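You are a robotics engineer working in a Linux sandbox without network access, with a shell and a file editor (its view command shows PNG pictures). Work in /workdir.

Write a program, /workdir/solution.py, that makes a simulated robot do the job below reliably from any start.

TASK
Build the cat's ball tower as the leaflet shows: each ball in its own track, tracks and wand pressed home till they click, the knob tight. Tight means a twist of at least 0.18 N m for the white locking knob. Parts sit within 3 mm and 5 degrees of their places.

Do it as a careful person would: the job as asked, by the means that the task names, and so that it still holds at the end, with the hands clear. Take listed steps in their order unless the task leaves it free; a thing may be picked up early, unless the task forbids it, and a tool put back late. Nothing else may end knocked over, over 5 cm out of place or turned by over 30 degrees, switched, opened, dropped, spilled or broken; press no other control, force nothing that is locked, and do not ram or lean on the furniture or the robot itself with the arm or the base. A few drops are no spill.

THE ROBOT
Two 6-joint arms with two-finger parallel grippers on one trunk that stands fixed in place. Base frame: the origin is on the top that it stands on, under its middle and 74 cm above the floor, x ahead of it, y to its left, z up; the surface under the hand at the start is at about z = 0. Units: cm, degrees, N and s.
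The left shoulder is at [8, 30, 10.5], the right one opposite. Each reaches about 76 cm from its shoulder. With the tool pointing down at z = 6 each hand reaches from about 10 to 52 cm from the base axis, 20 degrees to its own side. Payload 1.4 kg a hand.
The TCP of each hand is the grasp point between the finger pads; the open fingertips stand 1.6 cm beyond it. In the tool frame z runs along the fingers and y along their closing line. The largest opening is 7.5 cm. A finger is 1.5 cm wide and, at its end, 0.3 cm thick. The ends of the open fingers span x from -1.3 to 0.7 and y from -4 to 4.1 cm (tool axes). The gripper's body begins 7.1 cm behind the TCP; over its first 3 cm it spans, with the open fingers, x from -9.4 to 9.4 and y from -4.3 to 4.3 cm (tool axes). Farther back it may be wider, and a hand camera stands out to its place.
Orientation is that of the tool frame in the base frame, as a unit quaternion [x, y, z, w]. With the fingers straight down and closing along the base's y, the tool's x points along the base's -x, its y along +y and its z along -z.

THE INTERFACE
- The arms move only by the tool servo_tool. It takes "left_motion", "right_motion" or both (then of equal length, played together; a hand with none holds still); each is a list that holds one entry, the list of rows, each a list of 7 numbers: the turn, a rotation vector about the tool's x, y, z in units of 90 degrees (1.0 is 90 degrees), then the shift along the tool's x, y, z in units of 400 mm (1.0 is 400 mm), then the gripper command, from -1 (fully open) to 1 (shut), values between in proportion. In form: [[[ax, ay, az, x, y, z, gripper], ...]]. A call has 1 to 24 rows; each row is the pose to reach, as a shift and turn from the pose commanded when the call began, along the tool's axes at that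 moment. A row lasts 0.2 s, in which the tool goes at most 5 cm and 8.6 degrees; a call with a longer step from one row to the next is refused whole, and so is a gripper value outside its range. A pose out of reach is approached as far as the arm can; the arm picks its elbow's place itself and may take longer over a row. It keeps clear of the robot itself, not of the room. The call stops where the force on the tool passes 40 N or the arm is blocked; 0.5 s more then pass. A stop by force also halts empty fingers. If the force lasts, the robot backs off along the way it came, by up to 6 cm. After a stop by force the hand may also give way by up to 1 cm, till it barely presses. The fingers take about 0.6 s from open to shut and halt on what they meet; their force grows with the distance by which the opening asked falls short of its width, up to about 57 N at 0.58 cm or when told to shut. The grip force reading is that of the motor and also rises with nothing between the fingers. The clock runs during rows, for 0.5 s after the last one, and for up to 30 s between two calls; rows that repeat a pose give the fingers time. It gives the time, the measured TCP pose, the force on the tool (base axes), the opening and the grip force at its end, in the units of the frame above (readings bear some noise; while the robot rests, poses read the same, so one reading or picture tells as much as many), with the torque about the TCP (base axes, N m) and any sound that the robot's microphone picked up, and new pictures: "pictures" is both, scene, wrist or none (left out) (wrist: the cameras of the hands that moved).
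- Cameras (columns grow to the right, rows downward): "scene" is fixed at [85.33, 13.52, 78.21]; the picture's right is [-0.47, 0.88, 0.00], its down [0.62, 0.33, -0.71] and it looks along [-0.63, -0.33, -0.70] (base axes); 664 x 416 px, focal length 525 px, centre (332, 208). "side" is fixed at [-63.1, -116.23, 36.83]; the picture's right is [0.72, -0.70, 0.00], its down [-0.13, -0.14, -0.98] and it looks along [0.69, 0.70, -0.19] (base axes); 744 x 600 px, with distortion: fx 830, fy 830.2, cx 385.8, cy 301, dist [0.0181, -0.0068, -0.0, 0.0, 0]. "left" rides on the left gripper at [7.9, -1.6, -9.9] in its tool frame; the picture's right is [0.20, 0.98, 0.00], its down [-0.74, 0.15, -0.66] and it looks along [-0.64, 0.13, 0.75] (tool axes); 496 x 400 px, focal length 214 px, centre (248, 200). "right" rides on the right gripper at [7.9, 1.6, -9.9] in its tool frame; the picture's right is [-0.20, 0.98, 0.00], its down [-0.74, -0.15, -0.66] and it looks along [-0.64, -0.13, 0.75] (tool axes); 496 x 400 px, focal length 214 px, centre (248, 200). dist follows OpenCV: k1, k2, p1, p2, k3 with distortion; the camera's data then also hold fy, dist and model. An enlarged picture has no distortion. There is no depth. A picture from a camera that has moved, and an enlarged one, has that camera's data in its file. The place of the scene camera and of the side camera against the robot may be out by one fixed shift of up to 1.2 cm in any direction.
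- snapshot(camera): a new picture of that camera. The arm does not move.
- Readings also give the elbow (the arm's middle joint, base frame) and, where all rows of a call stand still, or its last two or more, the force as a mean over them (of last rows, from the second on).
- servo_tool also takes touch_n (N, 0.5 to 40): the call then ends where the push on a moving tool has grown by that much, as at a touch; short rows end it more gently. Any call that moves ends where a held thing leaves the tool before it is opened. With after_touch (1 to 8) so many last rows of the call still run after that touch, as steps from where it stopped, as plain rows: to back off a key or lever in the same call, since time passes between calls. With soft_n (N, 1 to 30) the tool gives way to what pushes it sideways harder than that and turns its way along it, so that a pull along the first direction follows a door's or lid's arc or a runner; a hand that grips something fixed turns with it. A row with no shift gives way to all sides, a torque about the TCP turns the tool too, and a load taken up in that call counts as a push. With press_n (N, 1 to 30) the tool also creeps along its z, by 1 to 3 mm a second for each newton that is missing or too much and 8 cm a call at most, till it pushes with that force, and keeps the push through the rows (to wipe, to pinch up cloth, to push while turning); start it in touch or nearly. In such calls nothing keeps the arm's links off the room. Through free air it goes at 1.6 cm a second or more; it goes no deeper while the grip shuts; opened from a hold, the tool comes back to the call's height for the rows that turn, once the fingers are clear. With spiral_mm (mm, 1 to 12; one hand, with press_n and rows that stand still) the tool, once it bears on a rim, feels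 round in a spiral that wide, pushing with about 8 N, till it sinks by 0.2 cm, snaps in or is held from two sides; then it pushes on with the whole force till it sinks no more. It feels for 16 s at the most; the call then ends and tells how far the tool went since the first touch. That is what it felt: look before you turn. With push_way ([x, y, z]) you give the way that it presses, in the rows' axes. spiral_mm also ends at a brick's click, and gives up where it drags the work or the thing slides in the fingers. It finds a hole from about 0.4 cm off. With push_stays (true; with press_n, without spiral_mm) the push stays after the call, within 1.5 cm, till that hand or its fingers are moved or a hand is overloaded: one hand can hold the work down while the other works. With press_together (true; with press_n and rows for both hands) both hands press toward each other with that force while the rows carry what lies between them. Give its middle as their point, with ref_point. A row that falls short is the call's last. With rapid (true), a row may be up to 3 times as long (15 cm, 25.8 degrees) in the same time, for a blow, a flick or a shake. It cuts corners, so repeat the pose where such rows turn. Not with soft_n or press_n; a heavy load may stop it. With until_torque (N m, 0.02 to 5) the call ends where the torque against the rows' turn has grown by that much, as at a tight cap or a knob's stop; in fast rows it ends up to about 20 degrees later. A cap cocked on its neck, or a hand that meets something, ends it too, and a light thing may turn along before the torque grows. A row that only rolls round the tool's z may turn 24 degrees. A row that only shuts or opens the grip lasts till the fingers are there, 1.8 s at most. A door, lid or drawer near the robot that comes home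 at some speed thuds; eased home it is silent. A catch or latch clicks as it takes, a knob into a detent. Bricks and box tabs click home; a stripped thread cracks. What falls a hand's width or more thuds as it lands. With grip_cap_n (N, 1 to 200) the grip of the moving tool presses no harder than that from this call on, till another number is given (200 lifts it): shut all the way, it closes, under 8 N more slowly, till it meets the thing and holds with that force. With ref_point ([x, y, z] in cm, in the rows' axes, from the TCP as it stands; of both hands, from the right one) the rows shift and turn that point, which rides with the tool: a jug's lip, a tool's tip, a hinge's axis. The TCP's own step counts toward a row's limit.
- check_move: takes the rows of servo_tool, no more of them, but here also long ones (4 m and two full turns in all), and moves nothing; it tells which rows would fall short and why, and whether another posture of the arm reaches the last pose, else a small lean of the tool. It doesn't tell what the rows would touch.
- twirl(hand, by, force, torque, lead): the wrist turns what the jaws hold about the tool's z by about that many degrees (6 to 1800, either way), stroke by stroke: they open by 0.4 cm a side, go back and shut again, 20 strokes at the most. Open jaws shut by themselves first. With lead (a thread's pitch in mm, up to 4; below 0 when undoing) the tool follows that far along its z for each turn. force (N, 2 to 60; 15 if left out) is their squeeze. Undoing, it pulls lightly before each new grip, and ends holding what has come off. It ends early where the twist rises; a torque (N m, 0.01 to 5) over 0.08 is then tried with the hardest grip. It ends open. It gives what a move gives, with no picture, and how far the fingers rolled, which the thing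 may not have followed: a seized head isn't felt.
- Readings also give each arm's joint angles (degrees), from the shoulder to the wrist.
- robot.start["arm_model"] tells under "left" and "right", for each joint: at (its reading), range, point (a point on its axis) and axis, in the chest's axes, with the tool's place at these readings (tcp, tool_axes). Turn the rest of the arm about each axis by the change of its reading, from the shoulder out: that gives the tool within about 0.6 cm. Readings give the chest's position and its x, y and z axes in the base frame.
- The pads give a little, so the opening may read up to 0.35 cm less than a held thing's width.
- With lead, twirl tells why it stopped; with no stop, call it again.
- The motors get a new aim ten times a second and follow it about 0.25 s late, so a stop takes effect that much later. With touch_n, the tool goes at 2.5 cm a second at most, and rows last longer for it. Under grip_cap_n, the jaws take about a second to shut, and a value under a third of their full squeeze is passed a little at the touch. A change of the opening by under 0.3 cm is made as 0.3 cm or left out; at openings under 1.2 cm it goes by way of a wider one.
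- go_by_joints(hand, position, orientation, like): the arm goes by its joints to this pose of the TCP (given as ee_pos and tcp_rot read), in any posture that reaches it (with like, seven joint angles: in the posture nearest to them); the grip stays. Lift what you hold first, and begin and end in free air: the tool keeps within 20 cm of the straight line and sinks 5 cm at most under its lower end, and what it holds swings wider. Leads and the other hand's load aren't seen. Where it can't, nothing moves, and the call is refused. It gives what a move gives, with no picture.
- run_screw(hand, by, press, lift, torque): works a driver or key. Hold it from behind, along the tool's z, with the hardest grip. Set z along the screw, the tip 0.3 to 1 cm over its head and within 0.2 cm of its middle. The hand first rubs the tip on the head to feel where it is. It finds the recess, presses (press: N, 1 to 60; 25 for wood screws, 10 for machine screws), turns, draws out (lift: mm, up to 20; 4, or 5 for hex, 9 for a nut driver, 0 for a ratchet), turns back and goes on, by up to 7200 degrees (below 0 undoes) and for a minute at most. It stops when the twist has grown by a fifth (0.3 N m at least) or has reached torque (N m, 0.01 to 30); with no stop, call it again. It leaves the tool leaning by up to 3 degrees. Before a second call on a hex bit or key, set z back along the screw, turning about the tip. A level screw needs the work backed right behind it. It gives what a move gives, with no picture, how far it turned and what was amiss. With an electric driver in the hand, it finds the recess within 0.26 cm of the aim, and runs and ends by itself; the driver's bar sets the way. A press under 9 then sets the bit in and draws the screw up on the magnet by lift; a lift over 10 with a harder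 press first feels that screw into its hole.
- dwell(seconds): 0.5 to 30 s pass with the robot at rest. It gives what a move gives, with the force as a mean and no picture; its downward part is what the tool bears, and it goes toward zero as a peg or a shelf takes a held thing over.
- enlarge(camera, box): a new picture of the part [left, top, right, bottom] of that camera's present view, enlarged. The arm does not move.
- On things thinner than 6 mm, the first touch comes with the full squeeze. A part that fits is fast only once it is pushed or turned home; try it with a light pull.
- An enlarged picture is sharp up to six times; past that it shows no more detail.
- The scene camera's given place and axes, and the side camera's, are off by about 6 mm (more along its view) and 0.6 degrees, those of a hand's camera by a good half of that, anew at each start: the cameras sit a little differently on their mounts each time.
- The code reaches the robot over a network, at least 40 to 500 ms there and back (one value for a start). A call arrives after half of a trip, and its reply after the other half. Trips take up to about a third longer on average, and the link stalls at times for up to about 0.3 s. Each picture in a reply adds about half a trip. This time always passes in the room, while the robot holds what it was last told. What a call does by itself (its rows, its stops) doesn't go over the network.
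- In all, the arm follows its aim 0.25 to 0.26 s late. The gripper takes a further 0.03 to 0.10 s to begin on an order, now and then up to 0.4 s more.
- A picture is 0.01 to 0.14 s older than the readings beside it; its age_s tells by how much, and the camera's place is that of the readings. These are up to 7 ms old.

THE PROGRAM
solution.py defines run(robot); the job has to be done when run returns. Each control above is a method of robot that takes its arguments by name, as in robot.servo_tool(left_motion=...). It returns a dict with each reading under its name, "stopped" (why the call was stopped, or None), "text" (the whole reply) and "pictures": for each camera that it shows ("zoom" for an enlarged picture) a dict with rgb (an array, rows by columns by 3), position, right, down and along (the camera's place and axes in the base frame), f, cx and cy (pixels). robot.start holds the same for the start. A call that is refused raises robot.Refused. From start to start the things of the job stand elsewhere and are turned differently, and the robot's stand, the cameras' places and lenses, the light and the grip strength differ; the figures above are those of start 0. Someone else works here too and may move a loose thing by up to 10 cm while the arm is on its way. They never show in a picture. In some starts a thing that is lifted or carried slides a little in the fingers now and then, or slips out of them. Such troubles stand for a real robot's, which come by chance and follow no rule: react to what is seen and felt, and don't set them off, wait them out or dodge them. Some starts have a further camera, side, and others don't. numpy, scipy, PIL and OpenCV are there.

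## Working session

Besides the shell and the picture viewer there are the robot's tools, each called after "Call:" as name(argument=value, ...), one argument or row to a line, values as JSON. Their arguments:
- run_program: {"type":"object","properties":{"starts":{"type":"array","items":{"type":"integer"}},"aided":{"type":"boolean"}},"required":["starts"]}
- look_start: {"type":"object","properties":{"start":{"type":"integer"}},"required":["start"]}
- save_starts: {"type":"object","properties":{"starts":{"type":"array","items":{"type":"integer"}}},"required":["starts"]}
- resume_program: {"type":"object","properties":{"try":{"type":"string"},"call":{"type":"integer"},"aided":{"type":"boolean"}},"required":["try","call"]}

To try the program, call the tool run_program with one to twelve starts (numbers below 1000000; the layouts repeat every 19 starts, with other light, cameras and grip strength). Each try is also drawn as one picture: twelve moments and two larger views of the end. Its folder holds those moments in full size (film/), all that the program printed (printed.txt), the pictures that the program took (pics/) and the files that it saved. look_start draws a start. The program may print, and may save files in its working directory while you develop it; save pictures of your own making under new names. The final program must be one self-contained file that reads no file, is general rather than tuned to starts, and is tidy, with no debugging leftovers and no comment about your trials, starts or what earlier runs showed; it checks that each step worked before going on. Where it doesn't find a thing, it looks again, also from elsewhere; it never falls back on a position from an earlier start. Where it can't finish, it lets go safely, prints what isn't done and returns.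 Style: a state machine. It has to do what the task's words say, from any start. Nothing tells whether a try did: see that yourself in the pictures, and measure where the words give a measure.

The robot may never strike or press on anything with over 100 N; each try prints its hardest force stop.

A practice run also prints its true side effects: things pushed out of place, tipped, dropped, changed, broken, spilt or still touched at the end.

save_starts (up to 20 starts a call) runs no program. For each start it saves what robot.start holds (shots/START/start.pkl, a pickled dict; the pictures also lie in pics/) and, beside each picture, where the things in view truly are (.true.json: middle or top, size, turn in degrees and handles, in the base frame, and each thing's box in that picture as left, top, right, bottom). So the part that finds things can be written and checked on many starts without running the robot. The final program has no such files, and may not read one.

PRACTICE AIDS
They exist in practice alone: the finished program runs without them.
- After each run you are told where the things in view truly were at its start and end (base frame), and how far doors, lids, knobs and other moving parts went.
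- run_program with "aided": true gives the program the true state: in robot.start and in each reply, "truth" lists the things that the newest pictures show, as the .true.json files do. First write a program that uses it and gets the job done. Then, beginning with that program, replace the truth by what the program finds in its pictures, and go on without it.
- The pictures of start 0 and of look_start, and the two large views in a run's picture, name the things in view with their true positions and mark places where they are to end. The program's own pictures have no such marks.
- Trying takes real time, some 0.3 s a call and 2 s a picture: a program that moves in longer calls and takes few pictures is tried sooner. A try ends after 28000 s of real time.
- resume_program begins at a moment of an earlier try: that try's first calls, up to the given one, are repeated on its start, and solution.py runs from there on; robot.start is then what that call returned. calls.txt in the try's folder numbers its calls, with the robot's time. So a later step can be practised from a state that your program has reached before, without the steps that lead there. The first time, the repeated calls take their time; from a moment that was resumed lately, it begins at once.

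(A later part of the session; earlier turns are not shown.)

```bash
cd /workdir/dev; cat p3_vision.py
```

```text
# ---------------------------------------------------------------- shapes

class Turned:
    """A turned solid about its z axis. The profile (radius, height) runs from its underside upwards."""

    CELL = 0.02

    def __init__(self, colour, profile):
        self.colour, self.profile = colour, np.array(profile, float)
        self.radius, self.top = self.profile.max(0)
        self.bottom = self.profile[:, 1].min()
        closed = np.vstack([[0, self.profile[0, 1]], self.profile, [0, self.profile[-1, 1]]]) - [0, self.bottom]
        solid = np.zeros((int((self.top - self.bottom) / self.CELL) + 6, int(self.radius / self.CELL) + 4), np.uint8)
        cv2.fillPoly(solid, [np.round(closed / self.CELL + [0, 2]).astype(np.int32)], 1)
        self.solid = cv2.erode(solid, np.ones((3, 3), np.uint8)) > 0

    def raised(self, height):
        return Turned(self.colour, self.profile + [0, height])

    def lumps(self, eye):
        """Point sets whose convex hulls make up the solid."""
        rings = [ring_points(radius, height, np.arange(48) * np.pi / 24) for radius, height in self.profile]
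        return [np.vstack(pair) for pair in zip(rings, rings[1:])]

    def edges(self, eye):
        """Points and tangents of the corners and side lines that are in view from the eye."""
        points, tangents = [], []
        for index, (radius, height) in enumerate(self.profile):
            count = int(np.clip(18 * radius, 20, 110))
            angles = (np.arange(count) + 0.37 * index) * 2 * np.pi / count
            points.append(ring_points(radius, height, angles))
            tangents.append(ring_points(1.0, 0.0, angles + np.pi / 2))
        bearing, distance = np.arctan2(eye[1], eye[0]), np.hypot(eye[0], eye[1])
        for (radius, low), (upper_radius, high) in zip(self.profile, self.profile[1:]):
            if radius == upper_radius and high > low + 0.5 and distance > radius:
                heights = np.arange(low + 0.15, high - 0.1, 0.2)
                for side in (-1, 1):
                    points.append(ring_points(radius, heights, bearing + side * np.arccos(radius / distance)))
                    tangents.append(np.tile(UP, (len(heights), 1)))
        points, tangents = np.vstack(points), np.vstack(tangents)
        march = points[:, None] + unit(eye - points)[:, None] * np.geomspace(0.05, 16, 70)[:, None]
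        rows = np.clip(np.round((march[..., 2] - self.bottom) / self.CELL + 2), 0, self.solid.shape[0] - 1)
        columns = np.minimum(np.round(np.hypot(march[..., 0], march[..., 1]) / self.CELL), self.solid.shape[1] - 1)
        seen = ~self.solid[rows.astype(int), columns.astype(int)].any(1)
        return points[seen], tangents[seen]


class Pin(Turned):
    """A piece that may be sunk in a hole: it hides things, but its edges can't be relied on."""

    def edges(self, eye):
        return np.zeros((0, 3)), np.zeros((0, 3))


class Ball:
    def __init__(self, colour, radius, height):
        self.colour, self.radius, self.centre = colour, radius, height * UP
        self.top, self.bottom = height + radius, height - radius

    def raised(self, height):
        return Ball(self.colour, self.radius, self.centre[2] + height)

    def lumps(self, eye):
        return [self.edges(eye)[0]]

    def edges(self, eye):
        share = self.radius / np.linalg.norm(eye - self.centre)
        facing, angles = swing(UP, unit(eye - self.centre)), np.arange(60) * np.pi / 30
        rim = ring_points(self.radius * np.sqrt(1 - share ** 2), self.radius * share, angles)
        return self.centre + rim @ facing.T, ring_points(1.0, 0.0, angles + np.pi / 2) @ facing.T


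def ring_points(radius, height, angle):
    return np.stack(np.broadcast_arrays(radius * np.cos(angle), radius * np.sin(angle), height), -1)


def track_profile(radius, rim, floor, peg, peg_top, peg_chamfer):
    """A dish with a rim, a ball channel, a platform, a hub and a peg."""
    chamfer, inner, platform, hub, hub_top = 0.12, radius - 0.35, radius - 3.75, 2.1, floor + 4.2
    return [(radius, 0.1), (radius, rim - chamfer), (radius - chamfer, rim), (inner + chamfer, rim),
            (inner, rim - chamfer), (inner, floor), (platform, floor), (platform, floor + 1 - chamfer),
            (platform - chamfer, floor + 1), (hub, floor + 1), (hub, hub_top - chamfer), (hub - chamfer, hub_top),
            (peg, hub_top), (peg, peg_top - peg_chamfer), (peg - peg_chamfer, peg_top)]


SHAPES = {
    "foot": [Turned("purple", track_profile(8.85, 1.9, 0.7, 1.29, 5.9, 0.2))],
    "teal track": [Turned("teal", track_profile(7.65, 1.6, 0.4, 1.29, 5.6, 0.2))],
    "orange track": [Turned("orange", track_profile(6.45, 1.6, 0.4, 0.5, 7.4, 0.1))],
    "cover": [Turned("blue", [(5.2, 0), (5.2, 0.3), (1.8, 0.8), (1.8, 1.7), (1.7, 1.8), (0.625, 1.8)])],
    "knob": [Turned("white", [(1.65, 0), (1.7, 0.05), (1.7, 2.45), (1.65, 2.5), (0.3, 2.5)])],
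    "wand": [Pin("red", [(0.28, 0), (0.28, 1.0)]), Turned("red", [(0.7, 1.0), (0.7, 2.45), (0.6, 2.55)]), Ball("red", 1.2, 7.8)],
    "yellow ball": [Ball("yellow", 1.75, 1.75)],
    "pink ball": [Ball("pink", 1.75, 1.75)],
    "green ball": [Ball("green", 1.75, 1.75)],
}

# Middle and half width of the hue (degrees), and least saturation.
COLOURS = {"red": (2, 10, 0.35), "orange": (23, 11, 0.27), "yellow": (52, 17, 0.27), "green": (131, 20, 0.33),
           "teal": (182, 17, 0.22), "blue": (220, 19, 0.22), "purple": (270, 22, 0.2), "pink": (326, 24, 0.22)}

# A finger's outline in the tool frame, y counted outwards from its pad: from its back, over its tip, to its far side.
FINGER = np.array([(0.66, 2.09, -4.6), (0.64, 0.69, -1.24), (0.63, 0.22, 1.44), (0.6, 0.0, 1.42),
                   (-0.53, -0.07, 1.23), (-4.45, 0.18, -2.99)])


def finger_points(outline, gap, side):
    return (np.asarray(outline) + [0, gap / 2, 0]) * [1, side, 1]


def hand_lumps(gap):
    """The fingers and the gripper's body, as the hand camera sees them."""
    finger = [*FINGER, (0.8, 0.1, -7.0), (0.8, 2.5, -5.4), (0.8, 2.5, -7.5), (-8.0, 0.3, -7.0)]
    body = [(x, y, z) for x in (-9.0, 1.8) for y in (-5.0, 5.0) for z in (-7.0, -12.0)]
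    return [finger_points(finger, gap, -1), finger_points(finger, gap, 1), np.array(body)]


# ---------------------------------------------------------------- pictures

class Picture:
    """A picture with its camera's pose, and a mask of what hides the table in it."""

    def __init__(self, data):
        axes = Rotation.from_matrix(np.array([data["right"], data["down"], data["along"]]).T).as_matrix()
        self.camera = pose(axes, data["position"])
        self.f, self.centre = data["f"], np.array([data["cx"], data["cy"]]) - 0.5
        self.rgb = cv2.GaussianBlur(np.asarray(data["rgb"], np.float32), (0, 0), 0.7)
        self.hsv = cv2.cvtColor(self.rgb, cv2.COLOR_RGB2HSV)
        self.hidden = np.zeros(self.rgb.shape[:2], np.float32)
        self.tints = {}

    def blend(self, pictures):
        self.rgb = np.mean([picture.rgb for picture in pictures], 0)
        self.hsv = cv2.cvtColor(self.rgb, cv2.COLOR_RGB2HSV)

    def project(self, points):
        local = carry(inverse(self.camera), points)
        return self.f * local[..., :2] / np.maximum(local[..., 2:], 0.3) + self.centre

    def scale(self, point):
        """Pixels for a cm at that place."""
        return self.f / max(carry(inverse(self.camera), point)[2], 3.0)

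    def tint(self, colour):
        """How surely each pixel has that colour, from 0 to 1."""
        if colour not in self.tints:
            hue, saturation, value = np.moveaxis(self.hsv, 2, 0)
            if colour == "white":
                level = np.log(value + 20) / np.log(2.0) - 8.1
                self.tints[colour] = (1 + level / 1.5) * np.clip((0.4 - saturation) / 0.1, 0.7, 1)
            else:
                middle, width, least = COLOURS[colour]
                off = np.abs((hue - middle + 180) % 360 - 180)
                least = least * np.interp(value, (225, 250), (1, 0.55)).astype(np.float32)
                self.tints[colour] = (np.clip((width - off) / 4 + 0.5, 0, 1) * np.clip((saturation - least) / 0.1 + 0.5, 0, 1)
                                      * np.clip(value / 12 - 1, 0, 1))
        return self.tints[colour]

    def mask(self, lumps, frame):
        result = np.zeros(self.hidden.shape, np.float32)
        for lump in lumps:
            pixels = np.round(16 * np.clip(self.project(carry(frame, lump)), -4000, 4000)).astype(np.int32)
            cv2.fillConvexPoly(result, cv2.convexHull(pixels), 1.0, shift=4)
        return result

    def shape_mask(self, shapes, frame):
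        eye = carry(inverse(frame), self.camera[:3, 3])
        return self.mask([lump for shape in shapes for lump in shape.lumps(eye)], frame)

    def hide(self, mask, margin):
        self.hidden = np.maximum(self.hidden, grown(mask, margin))

    def normals(self, points, tangents):
        pixels = self.project(points)
        along = unit(self.project(points + 0.02 * tangents) - pixels)
        return pixels, np.c_[along[:, 1], -along[:, 0]]

    def edge_strength(self, pixels, normals):
        step = np.linalg.norm(sample(self.rgb, pixels + normals) - sample(self.rgb, pixels - normals), axis=-1)
        return step / (sample(self.hsv[..., 2], pixels) + 40)

    def nearest_edges(self, pixels, normals, reach):
        """The offset of the nearest clear edge along each normal, and how far it can be trusted."""
        offsets = np.arange(-reach - 0.5, reach + 0.6, 0.5)
        strength = self.edge_strength(pixels[:, None] + normals[:, None] * offsets[:, None], 0.8 * normals[:, None])
        return peaks(strength, offsets, np.sqrt(np.minimum(strength, 0.3)) * np.exp(-2.5 * (offsets / reach) ** 2), 0.12)

    def best_shift(self, points, tangents, reach):
        """The shift, up to the reach along each axis, that best lays the points on edges of the picture."""
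        normals, best = self.normals(points, tangents)[1], np.zeros(3)
        if len(points):
            cube, step = np.stack(np.meshgrid(*[np.arange(-8, 9)] * 3), -1).reshape(-1, 3), np.asarray(reach) / 8
            for _ in range(3):
                shifts, width = best + step * cube, max(0.8 * step.max() * self.scale(points.mean(0)), 0.8)
                strength = self.edge_strength(self.project(points + shifts[:, None]), width * normals)
                merit = np.sqrt(np.minimum(strength, 0.5)).mean(1) - 0.02 * ((shifts / reach) ** 2).sum(1)
                best, step = shifts[merit.argmax()], step / 3.5
        return best

    def colour_edges(self, colour, pixels, outward, reach):
        """The offset along each outward normal at which the colour ends, and how far it can be trusted."""
        offsets = np.linspace(-reach, reach, 31)
        places = pixels[:, None] + outward[:, None] * offsets[:, None]
        steps = np.array([1.0, 2.0, 3.5]) * max(1.0, reach / 12)
        tint = self.tint(colour)
        drop = np.mean([sample(tint, places - step * outward[:, None]) - sample(tint, places + step * outward[:, None])
                        for step in steps], 0)
        drop *= 1 - sample(self.hidden, places + steps[-1] * outward[:, None], 1.0)
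        return peaks(drop, offsets, drop * np.exp(-0.7 * (offsets / reach) ** 2), 0.8)


def sample(image, pixels, outside=0.0):
    flat = np.asarray(pixels, np.float32).reshape(-1, 2)
    padded = np.zeros((-(-max(len(flat), 1) // 1024) * 1024, 2), np.float32)
    padded[:len(flat)] = flat
    values = cv2.remap(image, padded.reshape(-1, 1024, 2), None, cv2.INTER_LINEAR, borderValue=outside)
    return values.reshape(len(padded), -1)[:len(flat)].reshape(np.shape(pixels)[:-1] + image.shape[2:])


def grown(mask, margin):
    size = 2 * int(round(abs(margin))) + 1
    return (cv2.dilate if margin > 0 else cv2.erode)(mask, cv2.getStructuringElement(cv2.MORPH_ELLIPSE, (size, size)))


def peaks(values, offsets, merit, clear):
    """In each row the local maximum of the most merit: its offset, and a weight that is 1 from 'clear' on."""
    is_peak = (values[:, 1:-1] >= values[:, :-2]) & (values[:, 1:-1] > values[:, 2:])
    rows, best = np.arange(len(values)), (is_peak * merit[:, 1:-1]).argmax(1) + 1
    before, peak, after = (values[rows, best + k] for k in (-1, 0, 1))
    between = np.clip(0.5 * (before - after) / np.minimum(before - 2 * peak + after, -1e-6), -0.5, 0.5)
    weight = is_peak[rows, best - 1] * np.clip((peak / clear - 0.25) / 0.75, 0, 1)
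    return offsets[best] + between * (offsets[1] - offsets[0]), weight


# ---------------------------------------------------------------- fitting

def nudged(frame, change):
    """The frame shifted by the first three numbers, and tilted about x and y by the last two."""
    return pose(turn([change[3], change[4], 0.0]) @ frame[:3, :3], frame[:3, 3] + change[:3])


class Fit:
    """Fits a stack of shapes, lowest first, to a picture: place and tilt, each held loosely to a guess.

    spread tells how far the guess may be out: sideways, in height and in tilt.
    riders are shapes that sit loosely on the stack: they only hide a part of it.
    """

    def __init__(self, picture, shapes, guess, spread, riders=()):
        self.picture, self.shapes, self.guess, self.riders = picture, shapes, guess, riders
        self.spread = np.array(spread)[[0, 0, 1, 2, 2]]
        self.change, self.frame = np.zeros(5), guess
        self.scale = picture.scale(carry(guess, (shapes[0].bottom + shapes[-1].top) / 2 * UP))
        starts = [self.likely_shift(2 * self.spread[:3])]
        if shapes[0].colour == "white":
            self.follow_edges(starts.pop())
        else:
            reach = max(2 * spread[0] * self.scale, 5.0)
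            while reach > 2.5:
                self.survey()
                self.follow_outline(reach)
                reach *= 0.55
            starts.append(self.likely_shift(np.minimum(2 * self.spread[:3], 0.8)))
        self.survey()
        starts += self.likely_tilts() if spread[2] > 0.6 * DEG else [self.change]
        self.support = self.follow_edges(max(map(self.follow_edges, starts), key=lambda trial: trial[0])[1])[0]
        doubts = np.sqrt(np.diag(np.linalg.inv(self.certainty)))
        self.doubt, self.tilt_doubt = doubts[:2].max(), doubts[3:].max()
        self.place, self.axis = self.frame[:3, 3], self.frame[:3, 2]
        self.survey()

    def survey(self):
        """Lists the edge points that are in view, and measures how well the colours agree."""
        picture = self.picture
        hidden = np.maximum(picture.hidden, grown(picture.shape_mask(self.riders, self.frame), 1 + 0.15 * self.scale))
        eye = carry(inverse(self.frame), picture.camera[:3, 3])
        self.outlines, found, in_view, coloured, whole = [], [], 0.0, 0.0, 0.0
        for shape in self.shapes[::-1]:
            mask = picture.shape_mask([shape], self.frame)
            points, tangents = shape.edges(eye)
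            pixels, normals = picture.normals(carry(self.frame, points), tangents @ self.frame[:3, :3].T)
            free = sum(sample(hidden, pixels + k * normals, 1.0) for k in (-3, 3)) < 0.01
            side = np.round(sample(mask, pixels - 1.5 * normals) - sample(mask, pixels + 1.5 * normals))
            rim = free & (side != 0)
            self.outlines.append((shape.colour, points[rim], tangents[rim] * side[rim, None]))
            found.append(np.c_[points, tangents][free])
            shown = grown(mask, -1) * (1 - hidden)
            in_view, whole = in_view + shown.sum(), whole + len(points)
            coloured += (shown * np.clip(picture.tint(shape.colour), 0, 1)).sum()
            hidden = np.maximum(hidden, grown(mask, 1))
        self.points, self.tangents = np.hsplit(np.vstack(found), 2)
        self.colour, self.seen = coloured / max(in_view, 1.0), len(self.points) / max(whole, 1.0)

    def view(self, points, tangents):
        """Pixels and normals of the edge points, and how a change of the pose moves them along the normals."""
        pixels, normals = self.picture.normals(carry(self.frame, points), tangents @ self.frame[:3, :3].T)
        moved = [self.picture.project(carry(nudged(self.frame, step), points)) for step in 1e-3 * np.eye(5)]
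        return pixels, normals, np.array([((shift - pixels) * normals).sum(1) / 1e-3 for shift in moved]).T

    def update(self, slopes, offsets, weights, noise, spread):
        """A robust least-squares step. Neighbouring points err alike, so they count for less."""
        step = np.zeros(5)
        for slack in (6, 3, 1.5, 1, 1):
            weight = 0.15 * weights / noise ** 2 / (1 + ((offsets - slopes @ step) / (slack * noise)) ** 2)
            self.certainty = slopes.T @ (slopes * weight[:, None]) + np.diag(spread ** -2.0)
            step = np.linalg.solve(self.certainty, slopes.T @ (weight * offsets) - self.change / spread ** 2)
        self.change = self.change + step
        self.frame = nudged(self.guess, self.change)

    def follow_outline(self, reach):
        parts = []
        for colour, points, tangents in self.outlines:
            pixels, outward, slopes = self.view(points, tangents)
            parts.append(np.column_stack([slopes, *self.picture.colour_edges(colour, pixels, outward, reach)]))
        table = np.vstack(parts)
        self.update(table[:, :5], table[:, 5], table[:, 6], max(reach / 8, 0.7), np.minimum(self.spread, [9, 9, 9, DEG, DEG]))

    def likely_shift(self, reach):
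        """A change without tilt, near the present one, that best matches all edges."""
        self.survey()
        level, few = shifted(self.guess, self.change[:3]), slice(None, None, 1 + len(self.points) // 170)
        shift = self.picture.best_shift(carry(level, self.points[few]), self.tangents[few] @ level[:3, :3].T, reach)
        return np.r_[self.change[:3] + shift, 0.0, 0.0]

    def likely_tilts(self):
        """Changes that keep the outline where it is and best match the inner edges."""
        tilts = np.linspace(-2.2, 2.2, 13) * self.spread[3]
        tilts = np.stack(np.meshgrid(tilts, tilts), -1).reshape(-1, 2)
        steps = np.c_[-tilts @ np.linalg.solve(self.certainty[:3, :3], self.certainty[:3, 3:]).T, tilts]
        pixels, normals, slopes = self.view(self.points, self.tangents)
        strength = self.picture.edge_strength(pixels + normals * (steps @ slopes.T)[..., None], 1.2 * normals)
        merit = np.sqrt(np.minimum(strength, 0.3)).sum(1).astype(np.float32).reshape(13, 13)
        merit *= merit >= cv2.dilate(merit, np.ones((3, 3), np.uint8))
        return [self.change, *(self.change + steps[np.argsort(-merit.ravel())[:3]])]

    def follow_edges(self, change):
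        """The share of the edge points that find their edge, and the change that does it."""
        self.change, self.frame = change, nudged(self.guess, change)
        for reach in (3.5, 3, 2.5, 2, 2):
            pixels, normals, slopes = self.view(self.points, self.tangents)
            offsets, weights = self.picture.nearest_edges(pixels, normals, reach)
            self.update(slopes, offsets, weights, reach / 5, self.spread)
        return (weights * np.exp(-0.5 * (offsets / 0.8) ** 2)).sum() / max(len(weights), 1), self.change


def camera_offset(picture, gap):
    """How far a hand camera, given in the tool frame, sits from its given place, judged by the open fingers."""
    points, tangents = [], []
    for side in (-1, 1):
        outline = finger_points(FINGER, gap, side)
        for first, second, count in zip(outline, outline[1:], (12, 10, 3, 5, 14)):
            points.append(np.linspace(first, second, count + 2)[1:-1])
            tangents.append(np.tile(unit(second - first), (count, 1)))
    points = np.vstack(points)
    normals = picture.normals(points, np.vstack(tangents))[1]
    best, cube = np.zeros(3), np.stack(np.meshgrid(*[np.arange(-10, 11)] * 3), -1).reshape(-1, 3)
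    for step, width in ((0.12, 2.0), (0.025, 0.8)):
        offsets = best + step * cube
        strength = picture.edge_strength(picture.project(points - offsets[:, None]), width * normals)
        best = offsets[(np.sqrt(strength).mean(1) - 0.02 * (offsets ** 2).sum(1)).argmax()]
    return best


def search(picture, shape, floor, area):
    """Where on the floor, within the area (least and most x and y), a shape seems to stand: scores and places, best first."""
    height = floor + (shape.centre[2] if isinstance(shape, Ball) else shape.profile[shape.profile[:, 0] == shape.radius, 1].max())
    cell = shape.radius / 9
    xs, ys = (np.arange(low - 14 * cell, high + 14 * cell, cell) for low, high in area)
    pixels = picture.project(np.stack(np.broadcast_arrays(xs[:, None], ys, height), -1))
    in_view = 1 - sample(picture.hidden, pixels, 1.0)
    tint = sample(picture.tint(shape.colour), pixels) * in_view
    grid = np.mgrid[-14:15, -14:15] / 9
    radii = np.hypot(*grid)

    def mean(region):
        kernel = region.astype(np.float32) / region.sum()
        share = cv2.filter2D(in_view, -1, kernel)
        return cv2.filter2D(tint, -1, kernel) / np.maximum(share, 0.05), np.minimum(share / 0.55, 1)

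    ring = (radii >= 1.15) & (radii <= 1.55)
    (inner, inner_share), (around, around_share) = mean((radii >= 0.3) & (radii <= 0.9)), mean(ring)
    if shape.colour == "white":
        # Corners of white things look like a disc from one side only.
        halves = [ring & (grid[0] * np.cos(angle) + grid[1] * np.sin(angle) > 0) for angle in np.arange(8) * np.pi / 4]
        inner, around = 2 * inner, 2 * np.max([mean(half)[0] for half in halves], 0)
    score = ((inner - around) * inner_share * around_share)[14:-14, 14:-14]
    found = []
    for _ in range(3):
        row, column = np.unravel_index(score.argmax(), score.shape)
        found.append((float(score[row, column]), np.array([xs[row + 14], ys[column + 14], floor])))
        score[max(row - 12, 0):row + 13, max(column - 12, 0):column + 13] = 0
    return found
```

```bash
cd /workdir/dev; cat p4_arm.py; cat xlog.py xdebug.py xcommon.py
```

```text
# ---------------------------------------------------------------- one arm

STIFFNESS = np.array([80.0, 80.0, 80.0, 10.0, 10.0, 10.0])  # N m for a radian between a joint and its command


class Arm:
    """One hand and its camera. Poses given to it and by it are true ones, as far as it has learnt its errors."""

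    def __init__(self, robot, hand):
        self.robot, self.hand = robot, hand
        self.link = Linkage(robot.start["arm_model"][hand], np.array(robot.start["chest position"]))
        self.band = np.radians([0.3, 0.6, 0.85, 0.75, 0.55, 0.5])
        self.lag, self.way = np.zeros(6), np.zeros(6)
        self.opening = WIDE_OPEN
        self.errors = np.zeros(15)
        self.doubt = np.diag(np.r_[np.radians([1, 1, 1, 1.5, 1.5, 1, 1, 1, 1, 1, 0.5, 0.5, 0.3, 0.3]), 0.3] ** 2)
        self.heard = []
        self.note(robot.start)
        self.lens = Picture(robot.start["pictures"][hand])
        self.given_mount = self.mount = inverse(self.frame) @ self.lens.camera

    # -- what the arm knows of itself

    def note(self, reply):
        def value(name):
            return reply[f"{self.hand}_{name}"]
        self.joints = self.link.solve(pose(Rotation.from_quat(value("tcp_rot")).as_matrix(), value("ee_pos")))
        self.gap, self.force, self.moment = value("finger_gap"), np.array(value("ft_force")), np.array(value("moment"))
        if reply.get("heard"):
            self.heard.append(str(reply["heard"]))
        return reply

    def error_model(self, q):
        """Shift and turn of the tool for each error: joint offsets, sag, a tilted base, and a local rest."""
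        slopes, frame = self.link.jacobian(q), self.link.forward(q)
        weight = np.cross(frame[:3, 2], 15 * UP) @ slopes[3:] - slopes[2]
        reach = frame[:3, 3] - np.r_[self.link.base, 0.0]
        base = np.array([np.r_[np.cross(axis, reach), axis] for axis in np.eye(3)[:2]]).T
        local = np.zeros((6, 3))
        local[3:, :2], local[2, 2] = about(2, q[0])[:, :2], 1
        return np.hstack([slopes, slopes[:, 1:5] * weight[1:5] / 25, base, local])

    def true_pose(self, q):
        frame, error = self.link.forward(q), self.error_model(q) @ self.errors
        return pose(turn(error[3:]) @ frame[:3, :3], frame[:3, 3] + error[:3])

    @property
    def frame(self):
        return self.true_pose(self.joints)

    def solve(self, frame):
        q = self.link.solve(frame)
        for _ in range(2):
            error = self.error_model(q) @ self.errors
            q = self.link.solve(pose(turn(-error[3:]) @ frame[:3, :3], frame[:3, 3] - error[:3]))
        return q

    def learn(self, picture, frame, floor, floor_doubt):
        """Learns from a thing that stands level on a known floor. Tells whether it can be so."""
        model = self.error_model(picture.joints)
        rise = model[2] + np.cross(model[3:].T, frame[:3, 3] - picture.tool[:3, 3])[:, 2]
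        slopes = np.vstack([rise, np.cross(model[3:].T, frame[:3, 2]).T[:2]])
        misfit = np.array([floor - frame[2, 3], -frame[0, 2], -frame[1, 2]])
        doubt = self.doubt + np.diag(np.r_[np.zeros(12), 0.2 * DEG, 0.2 * DEG, 0.06] ** 2)
        spread = slopes @ doubt @ slopes.T + np.diag([floor_doubt, 0.25 * DEG, 0.25 * DEG]) ** 2
        if misfit @ np.linalg.solve(spread, misfit) > 30:
            return False
        gain = doubt @ slopes.T @ np.linalg.inv(spread)
        self.errors, self.doubt = self.errors + gain @ misfit, doubt - gain @ slopes @ doubt
        self.locate(picture)
        return True

    # -- looking

    def locate(self, picture):
        picture.tool = self.true_pose(picture.joints)
        picture.camera = picture.tool @ self.mount

    def picture(self, data):
        picture = Picture(data)
        picture.joints = self.link.solve(picture.camera @ inverse(self.given_mount))
        self.locate(picture)
        picture.hide(picture.mask(hand_lumps(self.gap), picture.tool), 2 + picture.f / 120)
        return picture

    def look(self, points=None):
        """A picture of the whole view, or an enlarged one of the part that holds the points."""
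        if points is None:
            return self.picture(self.robot.snapshot(camera=self.hand)["pictures"][self.hand])
        self.lens.camera = self.frame @ self.mount
        pixels, size = self.lens.project(points), np.array(self.lens.hidden.shape[::-1])
        low, high = np.clip(pixels.min(0), 0, size), np.clip(pixels.max(0), 0, size)
        half = size * np.clip(((high - low) / size).max(), 0.25, 1) / 2
        middle = np.clip((low + high) / 2, half, size - half)
        box = [int(v) for v in (*(middle - half), *(middle + half))]
        return self.picture(self.robot.enlarge(camera=self.hand, box=box)["pictures"]["zoom"])

    def find_mount(self, pictures):
        """Finds the camera's true place from the open fingers, which stand out in the mean of several pictures."""
        self.lens.blend(pictures)
        self.lens.camera = self.given_mount
        self.mount = shifted(self.given_mount, camera_offset(self.lens, self.gap))

    # -- moving

    def send(self, commands, opening, **options):
        """Plays joint commands, the first of which is in force now. Long steps are split."""
        frames = [self.link.forward(commands[0])]
        for first, second in zip(commands, commands[1:]):
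            step = inverse(frames[-1]) @ self.link.forward(second)
            count = 1 + int(max(np.linalg.norm(step[:3, 3]) / 4.5, np.linalg.norm(turn_of(step[:3, :3])) / (7.5 * DEG)))
            frames += [self.link.forward(q) for q in np.linspace(first, second, count + 1)[1:]]
        self.opening = opening
        for begin in range(0, len(frames) - 1, 24):
            steps = [inverse(frames[begin]) @ frame for frame in frames[begin + 1:begin + 25]]
            rows = [[float(v) for v in (*turn_of(step[:3, :3]) / (90 * DEG), *step[:3, 3] / 40, 1 - 2 * opening / WIDE_OPEN)]
                    for step in steps]
            reply = self.note(self.robot.servo_tool(**{f"{self.hand}_motion": [rows]}, **options))
            if reply["stopped"]:
                break
        self.lag = commands[-1] - self.joints
        if reply["stopped"]:
            self.lag, self.way = np.zeros(6), np.zeros(6)
        return reply

    def follow(self, frames, opening=None, touching=False, force=0.0, **options):
        """Goes through the poses. A joint trails its command by a dead band, so the command leads by as much.

        In free air, short moves that reverse a joint show how wide its band is just now.
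        A tool that is touching something may also bear down on it with a force.
        """
        start, lead, way = self.joints, np.clip(self.lag - self.spring(self.joints, force), -self.band, self.band), np.zeros(6)
        anchor, commands = start, [start + self.lag]
        for frame in frames:
            change = self.solve(frame) - anchor
            moves = np.abs(change) > np.where(change * lead > 0, 0.02, 0.12) * DEG
            anchor, way = anchor + moves * change, np.where(moves, np.sign(change), way)
            lead = np.where(moves, way * self.band, lead)
            commands.append(anchor + lead + self.spring(anchor, force))
        reversals, self.way = way * self.way < 0, np.where(way, way, self.way)
        reply = self.send(commands + commands[-1:] * 2, self.opening if opening is None else opening, **options)
        if not touching and self.way.any():
            if np.abs(anchor - start).max() < 8 * DEG:
                excess = np.clip(way * self.lag - self.band, -0.6 * DEG, 0.6 * DEG)
                self.band = np.clip(self.band + 0.2 * reversals * excess, 0.15 * DEG, 1.6 * DEG)
            self.lag = np.where(way, way * self.band, np.clip(self.lag, -self.band, self.band))
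        return reply

    def line(self, start, goal, pace):
        """Poses from one to the other, round the arm's base, a pace (cm) apart."""
        ends = []
        for frame in (start, goal):
            heading = self.link.heading(frame[:3, 3])
            ends += [np.array([heading, self.link.radius(frame[:3, 3]), frame[2, 3]]), about(2, -heading) @ frame[:3, :3]]
        first, first_attitude, last, last_attitude = ends
        change, twist = last - first, turn_of(first_attitude.T @ last_attitude)
        length = max(np.linalg.norm(change * [max(first[1], last[1]), 1, 1]), 25 * np.linalg.norm(twist))
        frames = []
        for share in np.linspace(0, 1, 2 + int(length / pace))[1:]:
            heading, radius, height = first + share * change
            frames.append(pose(about(2, heading) @ first_attitude @ turn(share * twist), self.link.point(heading, radius, height)))
        return frames

    def go(self, goal, pace=2.0, **options):
        return self.follow(self.line(self.frame, goal, pace), **options)

    def settle(self, goal, pace=1.0, within=0.12, **options):
        for _ in range(3):
            reply = self.go(goal, pace, **options)
            if reply["stopped"] or np.linalg.norm(self.frame[:3, 3] - goal[:3, 3]) < within:
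                break
        return reply

    def grip(self, opening, rows=4, **options):
        return self.send([self.joints + self.lag] * (rows + 1), opening, **options)

    def spring(self, q, force):
        """How far the commands must lead the joints for the tool to push straight down with that force."""
        return -force * self.link.jacobian(q)[2] / 100 / STIFFNESS

    def bear_down(self, most):
        """Pushes straight down, harder and harder till a sound is heard, and takes the push off again."""
        start, correction = self.frame, np.zeros(6)
        for force in np.arange(3, most + 1, 3):
            q = self.solve(shifted(start, (self.frame[2, 3] - start[2, 3]) * UP))
            correction += 0.6 * (q - self.joints)
            reply = self.ramp(q + correction + self.spring(q, force), 3)
            if self.heard or reply["stopped"] or np.linalg.norm(self.frame[:2, 3] - start[:2, 3]) > 1.2:
                break
        self.relax()

    def relax(self):
        self.ramp(self.joints, 6)
        self.way = np.zeros(6)

    def ramp(self, command, rows):
        return self.send([*np.linspace(self.joints + self.lag, command, rows + 1), command], self.opening)

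    def orbit(self, centre, angle, step):
        """Poses that turn the hand about the vertical through the centre."""
        start = shifted(self.frame, -centre)
        return [shifted(pose(about(2, part)) @ start, centre) for part in np.linspace(0, angle, 2 + int(abs(angle) / step))[1:]]

    def rise(self, height):
        return self.settle(self.leaned(shifted(self.frame, height * UP)), 1.0, 0.8)

    # -- what it can reach

    def ease(self, frame):
        """How easily the arm takes a pose, in degrees: below zero it can't, or its camera comes too near its shoulder."""
        q = self.solve(frame)
        shoulder, elbow = self.link.chain(q)[0][:2]
        room = np.inf
        for point in carry(frame, [self.given_mount[:3, 3], (0, 0, 0)]):
            along = np.clip(np.dot(point - shoulder, unit(elbow - shoulder)), -self.link.shoulder_up, self.link.upper)
            nearest = shoulder + along * (unit(elbow - shoulder) if along > 0 else UP)
            room = min(room, np.linalg.norm(point - nearest) - 8.5)
        return min(self.link.slack(q) / DEG - 1.5, 3 * room)

    def leaned(self, frame):
        """The pose, leaning out as much more as the arm needs to take it; unchanged if that doesn't help."""
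        across = about(2, self.link.heading(frame[:3, 3]))[:, 1]
        for lean in np.arange(0, 60, 3) * DEG:
            trial = pose(turn(-lean * across) @ frame[:3, :3], frame[:3, 3])
            if self.ease(trial) > 0.5:
                return trial
        return frame

import pickle
np.set_printoptions(precision=2,suppress=True,linewidth=200)
class Spy:
    def __init__(s,robot):
        s.r=robot; s.first=s.start=robot.start; s.Refused=robot.Refused; s.log=[]; s.n=0; s.tag=''; s.state=dict(robot.start); s.truth={}
        s.take(robot.start)
    def take(s,r):
        for t in r.get('truth',[]): s.truth[t['name']]=t
    def __getattr__(s,name):
        def call(**k):
            r=getattr(s.r,name)(**k); s.n+=1; s.take(r)
            s.state.update(r)
            s.log.append(dict(n=s.n,name=name,tag=s.tag,args=k,rep={a:b for a,b in r.items() if a!='pictures'},state={a:b for a,b in s.state.items() if a not in('pictures','text','truth','arm_model')}))
            return r
        return call
    def save(s): pickle.dump(s.log,open('log.pkl','wb'))
def extra(r):
    return ' | '.join(l for l in r['text'].split('\n') if not l.startswith(('left_','right_','clock','chest','right joints','left joints')))

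_Fit=Fit; SPY=[None]; FITS=[]
class Fit(_Fit):
    def __init__(s,picture,shapes,guess,spread,riders=()):
        _Fit.__init__(s,picture,shapes,guess,spread,riders)
        R=SPY[0]; p=picture
        im=np.clip(p.rgb*(1-.3*p.hidden[...,None])+p.hidden[...,None]*[30,0,0],0,255).astype(np.uint8)
        for q in p.project(carry(s.frame,s.points)):
            x,y=(q+.5).astype(int)
            if 0<=x<im.shape[1] and 0<=y<im.shape[0]: im[y,x]=(255,255,0)
        t=f'{R.n} {shapes[0].colour}{len(shapes)} sup {s.support:.2f} col {s.colour:.2f} seen {s.seen:.2f} sd {s.doubt:.2f} {s.tilt_doubt/DEG:.2f}'
        cv2.putText(im,t,(3,14),0,.45,(255,255,0)); cv2.imwrite(f'fit{len(FITS):03d}.jpg',im[:,:,::-1])
        FITS.append(dict(n=R.n,text=t,frame=s.frame,guess=guess,spread=spread,change=s.change,data=p.data,camera=p.camera,tool=getattr(p,'tool',None),hidden=np.packbits(p.hidden>0),shapes=[(x.colour,x.bottom) for x in shapes],riders=[(x.colour,x.bottom) for x in riders]))
        say(f'  fit{len(FITS)-1}',t,s.place,'axis',np.degrees(s.axis[:2]),'chg',s.change[:3])
_pi=Picture.__init__
def _pinit(s,d): _pi(s,d); s.data={k:v for k,v in d.items()}
Picture.__init__=_pinit
LINES=[]
def say(*a): LINES.append(' '.join(str(x) for x in a))
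def dump(R):
    R.save(); open('say.txt','w').write('\n'.join(LINES)+'\n')
    for f in FITS:
        if 'rgb' in f['data']: f['data']={k:v for k,v in f['data'].items() if k!='rgb'}
    pickle.dump(FITS,open('fits.pkl','wb'))

CHECK={}
def checkpoint(J,R,state):
    def flat(o,skip): return {k:v for k,v in vars(o).items() if k not in skip}
    CHECK[R.n]=pickle.dumps(dict(state=state,job=flat(J,('robot','arms','arm')),hand=J.arm.hand,truth=R.truth,arms={h:flat(a,('robot','link','lens')) for h,a in J.arms.items()},
        start={**{k:v for k,v in R.first.items() if k!='pictures'},'pictures':{h:{**R.first['pictures'][h],'rgb':None} for h in HANDS}}))
    pickle.dump(CHECK,open('check.pkl','wb'))
def restore(R):
    import base64
    c=pickle.loads(base64.b64decode(RESUME)); now=R.start
    for h in HANDS: c['start']['pictures'][h]['rgb']=np.zeros((400,496,3),np.uint8)
    R.start=R.first=c['start']; J=Job(R); vars(J).update(c['job']); J.arm=J.arms[c['hand']]; R.truth=c['truth']; R.n=RESUME_N
    for h in HANDS: vars(J.arms[h]).update(c['arms'][h])
    return J,c['state']

def T(n):
    l=[t for k,t in R.truth.items() if n in k and ('tray' not in k)]
    return l[0] if l else dict(centre=[0,0,0],tilt=0,yaw=0)
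def tr(*ns): return [(n,T(n)['centre'],T(n).get('tilt'),T(n).get('yaw')) for n in ns]
def show(tag,r,*ns):
    a=J.arm; P=a.frame@J.held if J.held is not None else a.frame
    say(R.n,tag,P[:3,3]-(J.seat(a,J.name) if 'foot' in J.places and J.name else 0),np.degrees(P[:2,2]),'F',a.force,'M',a.moment,'gap',a.gap,extra(r),tr(*ns))
_send=Arm.send
def send(s,*a,**k):
    r=_send(s,*a,**k)
    if extra(r).strip() or 'press_n' in k or R.tag in('screw_knob','start_knob','press_home'): show('   call '+str({x:y for x,y in k.items() if x!='push_way'}),r,*([J.name.split()[0]] if J.name else []),'foot')
    return r
Arm.send=send
_insp=Job.inspect
def insp(s):
    o=_insp(s); say('   offset',o,'aim',s.aim[:2],tr(s.name.split()[0],'foot')); return o
Job.inspect=insp
_print=print
def print(*a): _print(R.n,*a); say('!!',R.n,*a)
def loop(s,until=None):
    while s!='done' and s!=until:
        say(R.n,'STATE',s,J.name,J.arm.hand,'%.0f %.0f'%(J.lean/DEG,J.twist/DEG),'t',R.state['clock']); R.tag=s; checkpoint(J,R,s)
        s=J.step(s)
def run(robot):
    global R,J
    R=Spy(robot); SPY[0]=R
    try:
        J,s=restore(R) if RESUME else (Job(R),'survey')
        main(s)
    finally: dump(R)
def main(s): loop(s)
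```

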